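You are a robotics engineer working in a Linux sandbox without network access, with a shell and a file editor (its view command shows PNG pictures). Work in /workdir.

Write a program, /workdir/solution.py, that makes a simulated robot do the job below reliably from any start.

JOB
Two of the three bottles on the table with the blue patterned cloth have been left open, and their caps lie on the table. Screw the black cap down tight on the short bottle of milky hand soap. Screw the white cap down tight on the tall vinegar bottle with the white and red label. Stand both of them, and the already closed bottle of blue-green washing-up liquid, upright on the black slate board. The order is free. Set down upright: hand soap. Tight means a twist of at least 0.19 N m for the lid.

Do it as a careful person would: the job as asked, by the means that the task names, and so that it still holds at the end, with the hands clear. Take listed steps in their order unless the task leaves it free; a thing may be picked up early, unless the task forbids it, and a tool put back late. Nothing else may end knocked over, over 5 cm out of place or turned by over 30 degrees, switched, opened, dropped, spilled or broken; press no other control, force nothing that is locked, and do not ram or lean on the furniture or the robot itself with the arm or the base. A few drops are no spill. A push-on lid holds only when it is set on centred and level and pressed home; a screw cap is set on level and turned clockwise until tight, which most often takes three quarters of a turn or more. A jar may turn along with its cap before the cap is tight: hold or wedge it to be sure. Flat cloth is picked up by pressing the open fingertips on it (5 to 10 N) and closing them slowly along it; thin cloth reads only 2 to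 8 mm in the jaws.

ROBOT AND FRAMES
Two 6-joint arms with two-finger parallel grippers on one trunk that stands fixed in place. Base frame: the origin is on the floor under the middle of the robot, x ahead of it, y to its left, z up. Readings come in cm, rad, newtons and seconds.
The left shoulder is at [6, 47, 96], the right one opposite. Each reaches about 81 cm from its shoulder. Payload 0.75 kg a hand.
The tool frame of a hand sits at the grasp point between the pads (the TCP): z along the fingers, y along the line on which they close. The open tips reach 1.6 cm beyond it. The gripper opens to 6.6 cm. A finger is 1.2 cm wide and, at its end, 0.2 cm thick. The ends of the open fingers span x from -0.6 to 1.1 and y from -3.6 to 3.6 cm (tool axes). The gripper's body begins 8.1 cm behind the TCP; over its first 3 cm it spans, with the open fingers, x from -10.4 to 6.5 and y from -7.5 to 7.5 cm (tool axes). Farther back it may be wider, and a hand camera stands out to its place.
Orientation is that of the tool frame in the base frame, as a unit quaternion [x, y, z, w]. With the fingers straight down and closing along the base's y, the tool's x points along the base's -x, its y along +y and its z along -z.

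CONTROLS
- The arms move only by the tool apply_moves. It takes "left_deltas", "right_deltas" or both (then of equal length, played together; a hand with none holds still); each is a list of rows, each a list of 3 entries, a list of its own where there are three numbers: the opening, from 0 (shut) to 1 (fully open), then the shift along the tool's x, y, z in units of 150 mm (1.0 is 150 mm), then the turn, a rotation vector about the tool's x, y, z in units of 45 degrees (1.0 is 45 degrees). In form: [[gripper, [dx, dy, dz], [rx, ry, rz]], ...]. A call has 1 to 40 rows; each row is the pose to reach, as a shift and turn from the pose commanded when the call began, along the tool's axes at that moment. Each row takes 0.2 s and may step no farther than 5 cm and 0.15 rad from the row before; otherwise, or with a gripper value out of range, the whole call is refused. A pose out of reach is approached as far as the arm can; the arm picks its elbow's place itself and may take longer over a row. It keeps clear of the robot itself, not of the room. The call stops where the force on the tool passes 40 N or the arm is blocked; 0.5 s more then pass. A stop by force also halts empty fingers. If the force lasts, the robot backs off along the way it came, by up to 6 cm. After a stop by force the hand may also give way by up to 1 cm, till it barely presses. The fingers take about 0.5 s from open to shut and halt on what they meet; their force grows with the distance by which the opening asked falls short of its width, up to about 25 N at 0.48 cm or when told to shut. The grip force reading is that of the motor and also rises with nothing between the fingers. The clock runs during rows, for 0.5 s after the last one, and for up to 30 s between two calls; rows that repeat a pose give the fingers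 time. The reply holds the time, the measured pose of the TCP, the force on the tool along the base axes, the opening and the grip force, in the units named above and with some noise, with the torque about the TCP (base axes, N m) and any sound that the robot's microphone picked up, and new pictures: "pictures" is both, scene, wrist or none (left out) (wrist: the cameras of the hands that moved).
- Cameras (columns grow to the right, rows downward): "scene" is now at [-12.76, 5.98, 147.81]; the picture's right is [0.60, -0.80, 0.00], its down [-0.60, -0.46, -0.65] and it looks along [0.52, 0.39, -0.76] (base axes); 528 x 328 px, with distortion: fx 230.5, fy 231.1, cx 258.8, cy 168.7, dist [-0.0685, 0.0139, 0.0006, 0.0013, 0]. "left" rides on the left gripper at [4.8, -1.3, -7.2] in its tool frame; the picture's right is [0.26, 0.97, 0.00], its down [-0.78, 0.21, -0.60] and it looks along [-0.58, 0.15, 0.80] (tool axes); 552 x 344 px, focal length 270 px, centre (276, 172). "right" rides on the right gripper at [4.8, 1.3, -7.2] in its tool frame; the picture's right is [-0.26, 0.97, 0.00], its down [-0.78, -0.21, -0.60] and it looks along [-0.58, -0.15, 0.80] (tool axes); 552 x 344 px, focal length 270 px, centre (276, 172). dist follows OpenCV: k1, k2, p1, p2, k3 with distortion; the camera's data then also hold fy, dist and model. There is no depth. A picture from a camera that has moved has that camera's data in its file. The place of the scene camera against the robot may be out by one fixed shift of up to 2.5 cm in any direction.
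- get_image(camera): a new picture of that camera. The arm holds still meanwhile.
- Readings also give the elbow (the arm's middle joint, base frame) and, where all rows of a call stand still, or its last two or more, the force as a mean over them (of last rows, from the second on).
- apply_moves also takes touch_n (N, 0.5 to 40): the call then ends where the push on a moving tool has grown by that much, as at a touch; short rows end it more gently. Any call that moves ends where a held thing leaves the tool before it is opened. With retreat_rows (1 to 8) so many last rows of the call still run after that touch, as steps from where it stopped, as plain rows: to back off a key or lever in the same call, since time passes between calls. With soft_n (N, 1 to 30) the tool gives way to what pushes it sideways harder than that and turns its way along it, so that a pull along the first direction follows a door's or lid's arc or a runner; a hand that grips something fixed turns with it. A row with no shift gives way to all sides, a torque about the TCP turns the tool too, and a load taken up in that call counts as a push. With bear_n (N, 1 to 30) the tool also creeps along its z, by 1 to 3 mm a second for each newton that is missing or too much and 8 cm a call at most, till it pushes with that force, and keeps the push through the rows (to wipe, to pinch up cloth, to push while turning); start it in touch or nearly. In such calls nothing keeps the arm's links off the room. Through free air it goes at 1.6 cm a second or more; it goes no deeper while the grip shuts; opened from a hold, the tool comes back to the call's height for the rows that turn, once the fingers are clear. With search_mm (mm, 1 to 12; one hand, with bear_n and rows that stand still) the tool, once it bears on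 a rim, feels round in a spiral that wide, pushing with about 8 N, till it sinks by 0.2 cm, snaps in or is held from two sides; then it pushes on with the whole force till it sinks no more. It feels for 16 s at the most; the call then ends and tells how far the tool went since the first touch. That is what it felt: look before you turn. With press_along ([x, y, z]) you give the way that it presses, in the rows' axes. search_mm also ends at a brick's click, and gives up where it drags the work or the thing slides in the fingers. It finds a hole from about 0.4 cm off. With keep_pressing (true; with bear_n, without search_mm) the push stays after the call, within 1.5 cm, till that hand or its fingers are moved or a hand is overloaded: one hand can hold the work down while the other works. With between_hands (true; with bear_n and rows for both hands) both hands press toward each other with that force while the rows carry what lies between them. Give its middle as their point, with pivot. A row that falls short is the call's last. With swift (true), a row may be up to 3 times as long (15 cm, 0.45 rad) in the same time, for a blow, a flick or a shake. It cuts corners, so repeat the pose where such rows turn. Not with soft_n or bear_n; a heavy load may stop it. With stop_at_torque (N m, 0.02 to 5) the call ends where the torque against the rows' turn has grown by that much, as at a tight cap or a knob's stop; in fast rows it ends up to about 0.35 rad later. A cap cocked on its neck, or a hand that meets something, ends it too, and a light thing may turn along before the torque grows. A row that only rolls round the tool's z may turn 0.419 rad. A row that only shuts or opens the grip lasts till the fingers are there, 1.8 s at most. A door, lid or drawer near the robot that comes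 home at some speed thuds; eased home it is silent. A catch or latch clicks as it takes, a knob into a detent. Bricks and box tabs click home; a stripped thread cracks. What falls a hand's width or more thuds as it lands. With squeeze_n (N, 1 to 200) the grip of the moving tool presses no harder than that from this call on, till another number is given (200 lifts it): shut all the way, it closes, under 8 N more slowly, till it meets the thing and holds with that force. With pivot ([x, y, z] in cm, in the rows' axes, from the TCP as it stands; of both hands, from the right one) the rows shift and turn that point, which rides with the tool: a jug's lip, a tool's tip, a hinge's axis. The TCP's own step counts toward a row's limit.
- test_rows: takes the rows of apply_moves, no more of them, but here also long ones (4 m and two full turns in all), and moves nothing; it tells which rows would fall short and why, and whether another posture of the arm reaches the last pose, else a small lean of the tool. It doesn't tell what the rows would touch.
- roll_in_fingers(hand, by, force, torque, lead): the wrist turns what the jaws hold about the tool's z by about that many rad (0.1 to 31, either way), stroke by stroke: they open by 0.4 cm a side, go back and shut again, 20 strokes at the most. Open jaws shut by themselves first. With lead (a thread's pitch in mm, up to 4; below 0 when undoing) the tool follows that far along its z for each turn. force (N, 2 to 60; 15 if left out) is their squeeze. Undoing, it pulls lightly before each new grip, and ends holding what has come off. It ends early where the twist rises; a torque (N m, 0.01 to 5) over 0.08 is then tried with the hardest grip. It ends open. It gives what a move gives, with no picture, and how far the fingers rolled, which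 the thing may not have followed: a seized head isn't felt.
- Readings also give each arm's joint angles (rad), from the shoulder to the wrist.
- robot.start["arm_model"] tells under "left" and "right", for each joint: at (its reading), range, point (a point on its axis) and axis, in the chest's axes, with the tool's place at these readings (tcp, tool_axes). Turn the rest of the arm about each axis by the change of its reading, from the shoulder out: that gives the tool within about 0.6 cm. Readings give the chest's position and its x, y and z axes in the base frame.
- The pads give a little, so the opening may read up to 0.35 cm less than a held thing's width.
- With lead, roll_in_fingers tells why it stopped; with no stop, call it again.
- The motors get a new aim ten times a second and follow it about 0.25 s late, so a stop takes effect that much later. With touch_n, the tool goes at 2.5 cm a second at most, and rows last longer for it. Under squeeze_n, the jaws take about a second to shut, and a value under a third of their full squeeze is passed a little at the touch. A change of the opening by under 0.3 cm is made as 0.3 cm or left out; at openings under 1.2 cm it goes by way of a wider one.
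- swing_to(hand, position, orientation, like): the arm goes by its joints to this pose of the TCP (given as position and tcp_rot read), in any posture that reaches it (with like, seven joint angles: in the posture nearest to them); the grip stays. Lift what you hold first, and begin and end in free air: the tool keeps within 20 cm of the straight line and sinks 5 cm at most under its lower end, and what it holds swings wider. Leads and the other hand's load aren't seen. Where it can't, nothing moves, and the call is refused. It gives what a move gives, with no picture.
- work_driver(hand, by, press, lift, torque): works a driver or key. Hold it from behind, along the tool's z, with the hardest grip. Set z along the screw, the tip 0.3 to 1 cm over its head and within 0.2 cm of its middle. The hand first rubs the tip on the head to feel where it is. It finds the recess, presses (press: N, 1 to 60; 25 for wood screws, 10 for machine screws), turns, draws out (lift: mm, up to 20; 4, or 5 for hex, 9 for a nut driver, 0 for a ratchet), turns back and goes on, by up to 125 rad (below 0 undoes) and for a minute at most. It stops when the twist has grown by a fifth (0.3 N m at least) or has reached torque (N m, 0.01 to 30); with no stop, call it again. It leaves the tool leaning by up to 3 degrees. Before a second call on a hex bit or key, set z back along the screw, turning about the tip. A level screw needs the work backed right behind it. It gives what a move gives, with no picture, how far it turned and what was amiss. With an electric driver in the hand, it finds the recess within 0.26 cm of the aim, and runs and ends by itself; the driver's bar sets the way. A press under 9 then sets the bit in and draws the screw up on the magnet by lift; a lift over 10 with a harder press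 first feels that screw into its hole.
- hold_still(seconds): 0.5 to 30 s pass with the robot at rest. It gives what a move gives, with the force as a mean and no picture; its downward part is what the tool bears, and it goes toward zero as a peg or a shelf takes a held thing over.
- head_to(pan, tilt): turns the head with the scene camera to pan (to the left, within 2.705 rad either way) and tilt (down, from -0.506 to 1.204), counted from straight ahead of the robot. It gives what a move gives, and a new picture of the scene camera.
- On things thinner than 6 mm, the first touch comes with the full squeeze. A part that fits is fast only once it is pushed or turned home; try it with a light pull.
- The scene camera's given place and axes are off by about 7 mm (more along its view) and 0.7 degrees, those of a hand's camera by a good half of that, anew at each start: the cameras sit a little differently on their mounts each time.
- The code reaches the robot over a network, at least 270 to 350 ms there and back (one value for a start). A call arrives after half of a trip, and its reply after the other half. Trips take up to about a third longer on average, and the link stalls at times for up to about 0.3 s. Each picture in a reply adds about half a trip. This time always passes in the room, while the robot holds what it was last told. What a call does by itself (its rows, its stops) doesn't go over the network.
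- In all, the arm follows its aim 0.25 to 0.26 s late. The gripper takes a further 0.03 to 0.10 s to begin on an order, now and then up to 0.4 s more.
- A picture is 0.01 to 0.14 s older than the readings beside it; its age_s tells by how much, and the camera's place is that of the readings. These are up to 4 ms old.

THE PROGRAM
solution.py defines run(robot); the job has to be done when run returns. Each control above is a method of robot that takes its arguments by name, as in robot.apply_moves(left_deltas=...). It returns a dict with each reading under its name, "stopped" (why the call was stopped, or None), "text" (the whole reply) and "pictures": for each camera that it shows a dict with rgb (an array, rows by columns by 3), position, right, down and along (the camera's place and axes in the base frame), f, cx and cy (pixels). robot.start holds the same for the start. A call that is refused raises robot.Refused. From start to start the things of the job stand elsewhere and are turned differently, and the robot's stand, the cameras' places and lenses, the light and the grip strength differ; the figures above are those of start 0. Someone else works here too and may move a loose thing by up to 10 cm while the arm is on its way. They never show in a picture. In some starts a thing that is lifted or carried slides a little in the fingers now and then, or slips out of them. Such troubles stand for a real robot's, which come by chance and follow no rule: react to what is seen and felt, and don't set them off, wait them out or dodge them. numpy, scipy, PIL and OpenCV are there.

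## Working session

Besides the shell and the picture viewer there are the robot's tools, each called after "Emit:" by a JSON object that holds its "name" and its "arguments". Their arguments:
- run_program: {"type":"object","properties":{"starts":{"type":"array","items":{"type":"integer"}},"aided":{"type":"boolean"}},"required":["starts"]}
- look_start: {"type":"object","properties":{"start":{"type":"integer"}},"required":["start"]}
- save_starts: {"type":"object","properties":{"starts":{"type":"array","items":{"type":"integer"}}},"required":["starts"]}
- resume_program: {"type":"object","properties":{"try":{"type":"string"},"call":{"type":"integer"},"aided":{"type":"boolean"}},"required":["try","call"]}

Start 0 reads:
time_s: 0.0
left_position: [30.33, 33.45, 116.36]
left_tcp_rot: [0.001, 1.0, 0.002, -0.003]
left_wrist_force: [0.3, 0.1, 0.6]
left_moment: [-0.04, 0.0, -0.01]
left_finger_gap: 6.6
left_grip_force: 0.2
left_joint angles: [0.51, -0.208, 0.0, 1.447, 0.0, 1.911, 0.506]
left_elbow: [5.7, 47.19, 126.61]
right_position: [30.03, -47.0, 115.84]
right_tcp_rot: [-0.001, 1.0, -0.001, -0.003]
right_wrist_force: [0.2, 0.5, 0.6]
right_moment: [0.0, -0.01, 0.0]
right_finger_gap: 6.6
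right_grip_force: 0.1
right_joint angles: [0.0, -0.335, 0.0, 1.583, -0.002, 1.901, -0.003]
right_elbow: [1.72, -46.99, 126.29]
chest position: [-0.01, 0.0, 96.01]
chest axes: [[1.0, 0.0, 0.0], [0.0, 1.0, 0.0], [0.0, 0.0, 1.0]]
head pan, tilt: [0.646, 0.859]
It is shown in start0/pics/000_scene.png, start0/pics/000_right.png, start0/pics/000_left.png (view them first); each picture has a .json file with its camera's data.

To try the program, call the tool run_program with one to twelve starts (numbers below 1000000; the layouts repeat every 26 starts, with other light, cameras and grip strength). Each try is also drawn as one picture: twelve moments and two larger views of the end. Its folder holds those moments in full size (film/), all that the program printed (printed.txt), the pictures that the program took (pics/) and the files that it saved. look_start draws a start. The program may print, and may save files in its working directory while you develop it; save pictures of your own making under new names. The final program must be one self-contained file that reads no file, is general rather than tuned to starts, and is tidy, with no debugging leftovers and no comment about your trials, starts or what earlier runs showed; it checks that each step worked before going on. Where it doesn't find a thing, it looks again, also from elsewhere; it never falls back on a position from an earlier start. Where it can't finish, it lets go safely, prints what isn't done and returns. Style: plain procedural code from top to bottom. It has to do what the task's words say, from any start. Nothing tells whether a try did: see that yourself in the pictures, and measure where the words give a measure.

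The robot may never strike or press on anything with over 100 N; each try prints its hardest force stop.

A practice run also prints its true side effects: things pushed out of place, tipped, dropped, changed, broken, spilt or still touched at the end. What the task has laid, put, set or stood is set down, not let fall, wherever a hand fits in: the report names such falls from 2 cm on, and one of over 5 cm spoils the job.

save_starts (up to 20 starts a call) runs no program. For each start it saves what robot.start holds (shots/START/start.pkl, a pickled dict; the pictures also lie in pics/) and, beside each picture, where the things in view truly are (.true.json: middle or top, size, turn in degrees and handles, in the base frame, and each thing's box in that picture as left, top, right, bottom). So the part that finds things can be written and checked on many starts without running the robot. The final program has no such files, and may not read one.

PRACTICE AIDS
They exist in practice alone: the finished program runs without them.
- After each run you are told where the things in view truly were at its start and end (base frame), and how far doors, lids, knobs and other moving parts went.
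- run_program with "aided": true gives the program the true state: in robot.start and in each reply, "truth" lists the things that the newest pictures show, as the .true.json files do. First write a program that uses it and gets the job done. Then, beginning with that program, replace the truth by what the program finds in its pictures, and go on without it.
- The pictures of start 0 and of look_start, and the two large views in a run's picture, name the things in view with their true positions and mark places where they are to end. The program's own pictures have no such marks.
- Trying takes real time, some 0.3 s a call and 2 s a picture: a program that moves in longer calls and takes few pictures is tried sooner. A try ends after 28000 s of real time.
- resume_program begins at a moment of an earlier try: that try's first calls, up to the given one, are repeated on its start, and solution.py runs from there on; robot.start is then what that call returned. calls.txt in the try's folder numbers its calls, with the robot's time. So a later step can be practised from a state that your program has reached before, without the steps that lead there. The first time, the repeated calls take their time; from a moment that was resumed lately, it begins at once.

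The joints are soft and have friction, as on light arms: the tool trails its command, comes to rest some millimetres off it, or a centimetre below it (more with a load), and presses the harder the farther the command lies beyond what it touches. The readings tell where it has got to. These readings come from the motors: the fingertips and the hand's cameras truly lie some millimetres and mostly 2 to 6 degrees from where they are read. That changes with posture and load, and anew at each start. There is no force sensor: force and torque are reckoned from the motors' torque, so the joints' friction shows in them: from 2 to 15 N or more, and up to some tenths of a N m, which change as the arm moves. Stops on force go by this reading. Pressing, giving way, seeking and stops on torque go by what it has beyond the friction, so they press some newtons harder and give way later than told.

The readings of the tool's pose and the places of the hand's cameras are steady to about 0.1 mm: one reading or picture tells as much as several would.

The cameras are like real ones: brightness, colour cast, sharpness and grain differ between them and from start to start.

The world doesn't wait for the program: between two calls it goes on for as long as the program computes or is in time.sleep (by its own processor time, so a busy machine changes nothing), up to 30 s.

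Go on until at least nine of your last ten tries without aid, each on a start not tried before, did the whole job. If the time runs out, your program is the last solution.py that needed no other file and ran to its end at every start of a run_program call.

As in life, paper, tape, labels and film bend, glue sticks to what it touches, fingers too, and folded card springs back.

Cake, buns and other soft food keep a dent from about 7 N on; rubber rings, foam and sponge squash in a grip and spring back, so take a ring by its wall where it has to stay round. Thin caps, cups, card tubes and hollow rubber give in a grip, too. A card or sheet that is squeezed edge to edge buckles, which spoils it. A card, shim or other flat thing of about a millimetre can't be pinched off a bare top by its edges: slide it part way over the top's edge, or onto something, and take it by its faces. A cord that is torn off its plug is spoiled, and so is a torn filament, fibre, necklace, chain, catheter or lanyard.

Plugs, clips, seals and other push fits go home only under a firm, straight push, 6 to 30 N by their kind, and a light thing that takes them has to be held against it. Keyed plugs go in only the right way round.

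```bash
cd /workdir; ls -laR . | head -50; cat start0/pics/*.json; nproc; free -g; python3 -c "import cv2, scipy, numpy; print(cv2.__version__, scipy.__version__, numpy.__version__)"; pip list 2>/dev/null
```

```text
.:
total 16
drwxr-xr-x  4 agent agent 4096 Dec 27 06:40 .
drwxr-xr-x 22 root  root  4096 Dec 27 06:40 ..
drwxr-xr-x  2 agent agent 4096 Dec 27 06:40 pics
drwxr-xr-x  3 agent agent 4096 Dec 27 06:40 start0

./pics:
total 8
drwxr-xr-x 2 agent agent 4096 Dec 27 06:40 .
drwxr-xr-x 4 agent agent 4096 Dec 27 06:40 ..

./start0:
total 12
drwxr-xr-x 3 agent agent 4096 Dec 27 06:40 .
drwxr-xr-x 4 agent agent 4096 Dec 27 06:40 ..
drwxr-xr-x 2 agent agent 4096 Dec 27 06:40 pics

./start0/pics:
total 940
drwxr-xr-x 2 agent agent   4096 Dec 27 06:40 .
drwxr-xr-x 3 agent agent   4096 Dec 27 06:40 ..
-rw-r--r-- 1 agent agent    195 Jan  1  1970 000_left.json
-rw-r--r-- 1 agent agent 307219 Jan  1  1970 000_left.png
-rw-r--r-- 1 agent agent    199 Jan  1  1970 000_right.json
-rw-r--r-- 1 agent agent 301551 Jan  1  1970 000_right.png
-rw-r--r-- 1 agent agent    272 Jan  1  1970 000_scene.json
-rw-r--r-- 1 agent agent 324415 Jan  1  1970 000_scene.png
{"position": [25.45, 32.24, 123.66], "right": [-0.2564, 0.9666, 0.0049], "down": [0.7791, 0.2036, 0.5929], "along": [0.572, 0.1559, -0.8053], "f": 269.6, "cx": 276.0, "cy": 172.0, "age_s": 0.031}{"position": [25.38, -45.73, 122.97], "right": [0.2527, 0.9676, -0.0027], "down": [0.7792, -0.2018, 0.5934], "along": [0.5736, -0.1521, -0.8048], "f": 269.6, "cx": 276.0, "cy": 172.0, "age_s": 0.047}{"position": [-12.76, 5.98, 147.81], "right": [0.6015, -0.7989, 0.0], "down": [-0.6047, -0.4553, -0.6535], "along": [0.5221, 0.393, -0.757], "f": 230.5, "cx": 258.8, "cy": 168.7, "fy": 231.1, "dist": [-0.0685, 0.0139, 0.0006, 0.0013, 0], "model":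 "radial", "age_s": 0.028}2
               total        used        free      shared  buff/cache   available
Mem:               3           0           3           0           0           3
Swap:              0           0           0
4.12.0 1.16.1 2.3.5
```

View /workdir/start0/pics/000_scene.png

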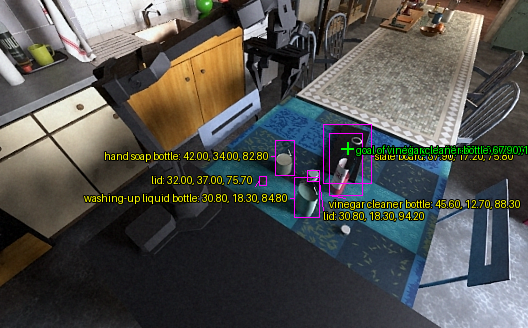

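View /workdir/start0/pics/000_right.png

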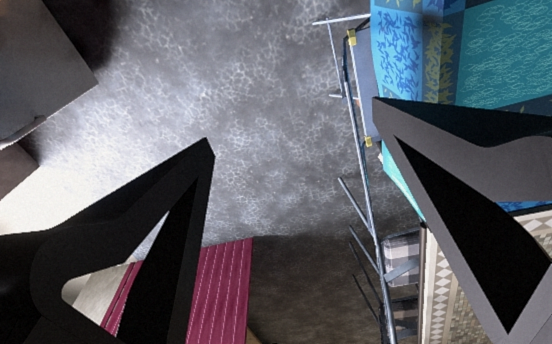

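View /workdir/start0/pics/000_left.png

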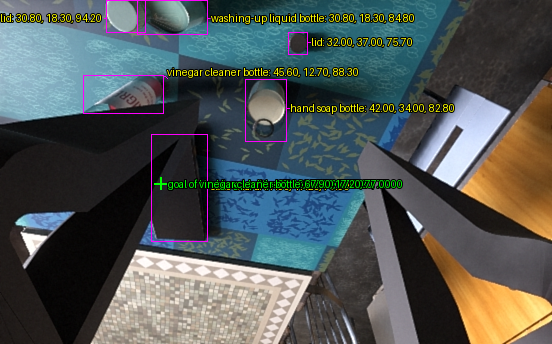

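Emit:
{"name": "save_starts", "arguments": {"starts": [0,1,2,3,4,5,6,7,8,9,10,11,12,13,14,15,16,17,18,19]}}

```text
shots/0: start.pkl, pics/000_scene.true.json, pics/000_right.true.json, pics/000_left.true.json
shots/1: start.pkl, pics/000_scene.true.json, pics/000_right.true.json, pics/000_left.true.json
shots/2: start.pkl, pics/000_scene.true.json, pics/000_right.true.json, pics/000_left.true.json
shots/3: start.pkl, pics/000_scene.true.json, pics/000_right.true.json, pics/000_left.true.json
shots/4: start.pkl, pics/000_scene.true.json, pics/000_right.true.json, pics/000_left.true.json
shots/5: start.pkl, pics/000_scene.true.json, pics/000_right.true.json, pics/000_left.true.json
shots/6: start.pkl, pics/000_scene.true.json, pics/000_right.true.json, pics/000_left.true.json
shots/7: start.pkl, pics/000_scene.true.json, pics/000_right.true.json, pics/000_left.true.json
shots/8: start.pkl, pics/000_scene.true.json, pics/000_right.true.json, pics/000_left.true.json
shots/9: start.pkl, pics/000_scene.true.json, pics/000_right.true.json, pics/000_left.true.json
shots/10: start.pkl, pics/000_scene.true.json, pics/000_right.true.json, pics/000_left.true.json
shots/11: start.pkl, pics/000_scene.true.json, pics/000_right.true.json, pics/000_left.true.json
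shots/12: start.pkl, pics/000_scene.true.json, pics/000_right.true.json, pics/000_left.true.json
shots/13: start.pkl, pics/000_scene.true.json, pics/000_right.true.json, pics/000_left.true.json
shots/14: start.pkl, pics/000_scene.true.json, pics/000_right.true.json, pics/000_left.true.json
shots/15: start.pkl, pics/000_scene.true.json, pics/000_right.true.json, pics/000_left.true.json
shots/16: start.pkl, pics/000_scene.true.json, pics/000_right.true.json, pics/000_left.true.json
shots/17: start.pkl, pics/000_scene.true.json, pics/000_right.true.json, pics/000_left.true.json
shots/18: start.pkl, pics/000_scene.true.json, pics/000_right.true.json, pics/000_left.true.json
shots/19: start.pkl, pics/000_scene.true.json, pics/000_right.true.json, pics/000_left.true.json
```

Emit:
{"name": "save_starts", "arguments": {"starts": [20,21,22,23,24,25,26,27,28,29,30,31,32,33,34,35,36,37,38,39]}}

```text
shots/20: start.pkl, pics/000_scene.true.json, pics/000_right.true.json, pics/000_left.true.json
shots/21: start.pkl, pics/000_scene.true.json, pics/000_right.true.json, pics/000_left.true.json
shots/22: start.pkl, pics/000_scene.true.json, pics/000_right.true.json, pics/000_left.true.json
shots/23: start.pkl, pics/000_scene.true.json, pics/000_right.true.json, pics/000_left.true.json
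shots/24: start.pkl, pics/000_scene.true.json, pics/000_right.true.json, pics/000_left.true.json
shots/25: start.pkl, pics/000_scene.true.json, pics/000_right.true.json, pics/000_left.true.json
shots/26: start.pkl, pics/000_scene.true.json, pics/000_right.true.json, pics/000_left.true.json
shots/27: start.pkl, pics/000_scene.true.json, pics/000_right.true.json, pics/000_left.true.json
shots/28: start.pkl, pics/000_scene.true.json, pics/000_right.true.json, pics/000_left.true.json
shots/29: start.pkl, pics/000_scene.true.json, pics/000_right.true.json, pics/000_left.true.json
shots/30: start.pkl, pics/000_scene.true.json, pics/000_right.true.json, pics/000_left.true.json
shots/31: start.pkl, pics/000_scene.true.json, pics/000_right.true.json, pics/000_left.true.json
shots/32: start.pkl, pics/000_scene.true.json, pics/000_right.true.json, pics/000_left.true.json
shots/33: start.pkl, pics/000_scene.true.json, pics/000_right.true.json, pics/000_left.true.json
shots/34: start.pkl, pics/000_scene.true.json, pics/000_right.true.json, pics/000_left.true.json
shots/35: start.pkl, pics/000_scene.true.json, pics/000_right.true.json, pics/000_left.true.json
shots/36: start.pkl, pics/000_scene.true.json, pics/000_right.true.json, pics/000_left.true.json
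shots/37: start.pkl, pics/000_scene.true.json, pics/000_right.true.json, pics/000_left.true.json
shots/38: start.pkl, pics/000_scene.true.json, pics/000_right.true.json, pics/000_left.true.json
shots/39: start.pkl, pics/000_scene.true.json, pics/000_right.true.json, pics/000_left.true.json
```

```bash
cd /workdir; ls -R shots/0; cat shots/0/pics/000_scene.true.json; echo; python3 -c "
import pickle, numpy as np
s=pickle.load(open('shots/0/start.pkl','rb'))
import pprint
for k,v in s.items():
    if k=='pictures':
        for c,p in v.items(): print(c,{a:(b.shape if a=='rgb' else b) for a,b in p.items()})
    else: print(k, ':'); pprint.pprint(v,width=200)
"
```

```text
shots/0:
pics
start.pkl

shots/0/pics:
000_left.json
000_left.png
000_left.true.json
000_right.json
000_right.png
000_right.true.json
000_scene.json
000_scene.png
000_scene.true.json
{"time_s": 0.0, "things": [{"name": "washing-up liquid bottle", "centre": [30.8, 18.3, 84.8], "size": [7.6, 4.5, 19.8], "yaw": 74.0, "tilt": 0, "foot_top_z": [74.9, 94.7], "box": [294, 177, 319, 217]}, {"name": "slate board", "centre": [67.9, 17.2, 75.8], "size": [33.0, 13.0, 1.8], "yaw": -170.0, "tilt": 0, "foot_top_z": [74.9, 76.7], "box": [323, 124, 371, 183]}, {"name": "hand soap bottle", "centre": [42.0, 34.0, 82.8], "size": [6.4, 6.4, 15.8], "yaw": 0.0, "tilt": 0, "foot_top_z": [74.9, 90.7], "box": [275, 140, 294, 175]}, {"name": "vinegar cleaner bottle", "centre": [45.6, 12.7, 88.3], "size": [5.0, 5.0, 26.8], "yaw": -153.0, "tilt": 0, "foot_top_z": [74.9, 101.7], "box": [329, 133, 362, 195]}, {"name": "lid", "centre": [30.8, 18.3, 94.2], "size": [3.0, 3.0, 1.6], "yaw": 74.0, "tilt": 0, "foot_top_z": [93.4, 95.0], "box": [307, 170, 319, 181]}, {"name": "lid", "centre": [32.0, 37.0, 75.7], "size": [3.0, 3.0, 1.6], "yaw":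 0.0, "tilt": 0, "foot_top_z": [74.9, 76.5], "box": [259, 176, 266, 185]}]}
stopped :
None
text :
('time_s: 0.0\n'
 'left_position: [30.33, 33.45, 116.36]\n'
 'left_tcp_rot: [0.001, 1.0, 0.002, -0.003]\n'
 'left_wrist_force: [0.3, 0.1, 0.6]\n'
 'left_moment: [-0.04, 0.0, -0.01]\n'
 'left_finger_gap: 6.6\n'
 'left_grip_force: 0.2\n'
 'left_joint angles: [0.51, -0.208, 0.0, 1.447, 0.0, 1.911, 0.506]\n'
 'left_elbow: [5.7, 47.19, 126.61]\n'
 'right_position: [30.03, -47.0, 115.84]\n'
 'right_tcp_rot: [-0.001, 1.0, -0.001, -0.003]\n'
 'right_wrist_force: [0.2, 0.5, 0.6]\n'
 'right_moment: [0.0, -0.01, 0.0]\n'
 'right_finger_gap: 6.6\n'
 'right_grip_force: 0.1\n'
 'right_joint angles: [0.0, -0.335, 0.0, 1.583, -0.002, 1.901, -0.003]\n'
 'right_elbow: [1.72, -46.99, 126.29]\n'
 'chest position: [-0.01, 0.0, 96.01]\n'
 'chest axes: [[1.0, 0.0, 0.0], [0.0, 1.0, 0.0], [0.0, 0.0, 1.0]]\n'
 'head pan, tilt: [0.646, 0.859]')
time_s :
0.0
left_position :
[30.33, 33.45, 116.36]
left_tcp_rot :
[0.001, 1.0, 0.002, -0.003]
left_wrist_force :
[0.3, 0.1, 0.6]
left_moment :
[-0.04, 0.0, -0.01]
left_finger_gap :
6.6
left_grip_force :
0.2
left_joint angles :
[0.51, -0.208, 0.0, 1.447, 0.0, 1.911, 0.506]
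left_elbow :
[5.7, 47.19, 126.61]
right_position :
[30.03, -47.0, 115.84]
right_tcp_rot :
[-0.001, 1.0, -0.001, -0.003]
right_wrist_force :
[0.2, 0.5, 0.6]
right_moment :
[0.0, -0.01, 0.0]
right_finger_gap :
6.6
right_grip_force :
0.1
right_joint angles :
[0.0, -0.335, 0.0, 1.583, -0.002, 1.901, -0.003]
right_elbow :
[1.72, -46.99, 126.29]
chest position :
[-0.01, 0.0, 96.01]
chest axes :
[[1.0, 0.0, 0.0], [0.0, 1.0, 0.0], [0.0, 0.0, 1.0]]
head pan, tilt :
[0.646, 0.859]
scene {'position': array([-12.76,   5.98, 147.81]), 'right': array([ 0.6015, -0.7989,  0.    ]), 'down': array([-0.6047, -0.4553, -0.6535]), 'along': array([ 0.5221,  0.393 , -0.757 ]), 'f': 230.5, 'cx': 258.8, 'cy': 168.7, 'fy': 231.1, 'dist': array([-0.0685,  0.0139,  0.0006,  0.0013,  0.    ]), 'model': 'radial', 'age_s': 0.028, 'rgb': (328, 528, 3)}
right {'position': array([ 25.38, -45.73, 122.97]), 'right': array([ 0.2527,  0.9676, -0.0027]), 'down': array([ 0.7792, -0.2018,  0.5934]), 'along': array([ 0.5736, -0.1521, -0.8048]), 'f': 269.6, 'cx': 276.0, 'cy': 172.0, 'age_s': 0.047, 'rgb': (344, 552, 3)}
left {'position': array([ 25.45,  32.24, 123.66]), 'right': array([-0.2564,  0.9666,  0.0049]), 'down': array([0.7791, 0.2036, 0.5929]), 'along': array([ 0.572 ,  0.1559, -0.8053]), 'f': 269.6, 'cx': 276.0, 'cy': 172.0, 'age_s': 0.031, 'rgb': (344, 552, 3)}
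arm_model :
{'left': {'at': [0.50894, -0.207, 0.0, 1.44688, 0.00017, 1.91114, 0.50684],
          'axis': [[0.0, 0.0, -1.0], [0.4873, 0.8733, 0.0], [0.0, 0.0, 0.0], [0.4873, 0.8733, 0.0], [-0.8259, 0.4608, -0.325], [0.4873, 0.8732, -0.0002], [0.0082, -0.0044, 1.0]],
          'point': [[6.0, 47.0, -4.8], [6.0, 47.0, 0.0], [6.0, 47.0, 0.0], [5.7, 47.16, 30.58], [22.22, 37.95, 37.08], [30.48, 33.34, 40.33], [30.39, 33.39, 29.86]],
          'range': [[-3.05433, 3.05433], [-1.81514, 1.22173], [0.0, 0.0], [0.03491, 3.10669], [-3.05433, 3.05433], [-1.8326, 2.19911], [-3.05433, 3.05433]],
          'slides': [False, False, False, False, False, False, False],
          'tcp': [30.32, 33.43, 20.36],
          'tool_axes': [[-1.0, 0.0013, 0.0074], [0.0014, 1.0, 0.0044], [-0.0074, 0.0044, -1.0]]},
 'right': {'at': [0.0, -0.33598, 0.0, 1.58354, -0.00105, 1.90101, -0.00279],
           'axis': [[0.0, 0.0, 1.0], [0.0, 1.0, 0.0], [0.0, 0.0, 0.0], [0.0, 1.0, 0.0], [0.9482, 0.0, 0.3177], [0.0004, 1.0, -0.001], [-0.0069, -0.001, -1.0]],
           'point': [[6.0, -47.0, -4.81], [6.0, -47.0, 0.0], [6.0, -47.0, 0.0], [1.73, -47.0, 30.29], [20.7, -47.0, 36.64], [30.18, -47.0, 39.82], [30.11, -47.01, 29.34]],
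           'range': [[-3.05433, 3.05433], [-1.81514, 1.22173], [0.0, 0.0], [0.03491, 3.10669], [-3.05433, 3.05433], [-1.8326, 2.19911], [-3.05433, 3.05433]],
           'slides': [False, False, False, False, False, False, False],
           'tcp': [30.05, -47.02, 19.84],
           'tool_axes': [[-1.0, -0.0016, 0.0061], [-0.0016, 1.0, -0.0009], [-0.0061, -0.0009, -1.0]]}}
```

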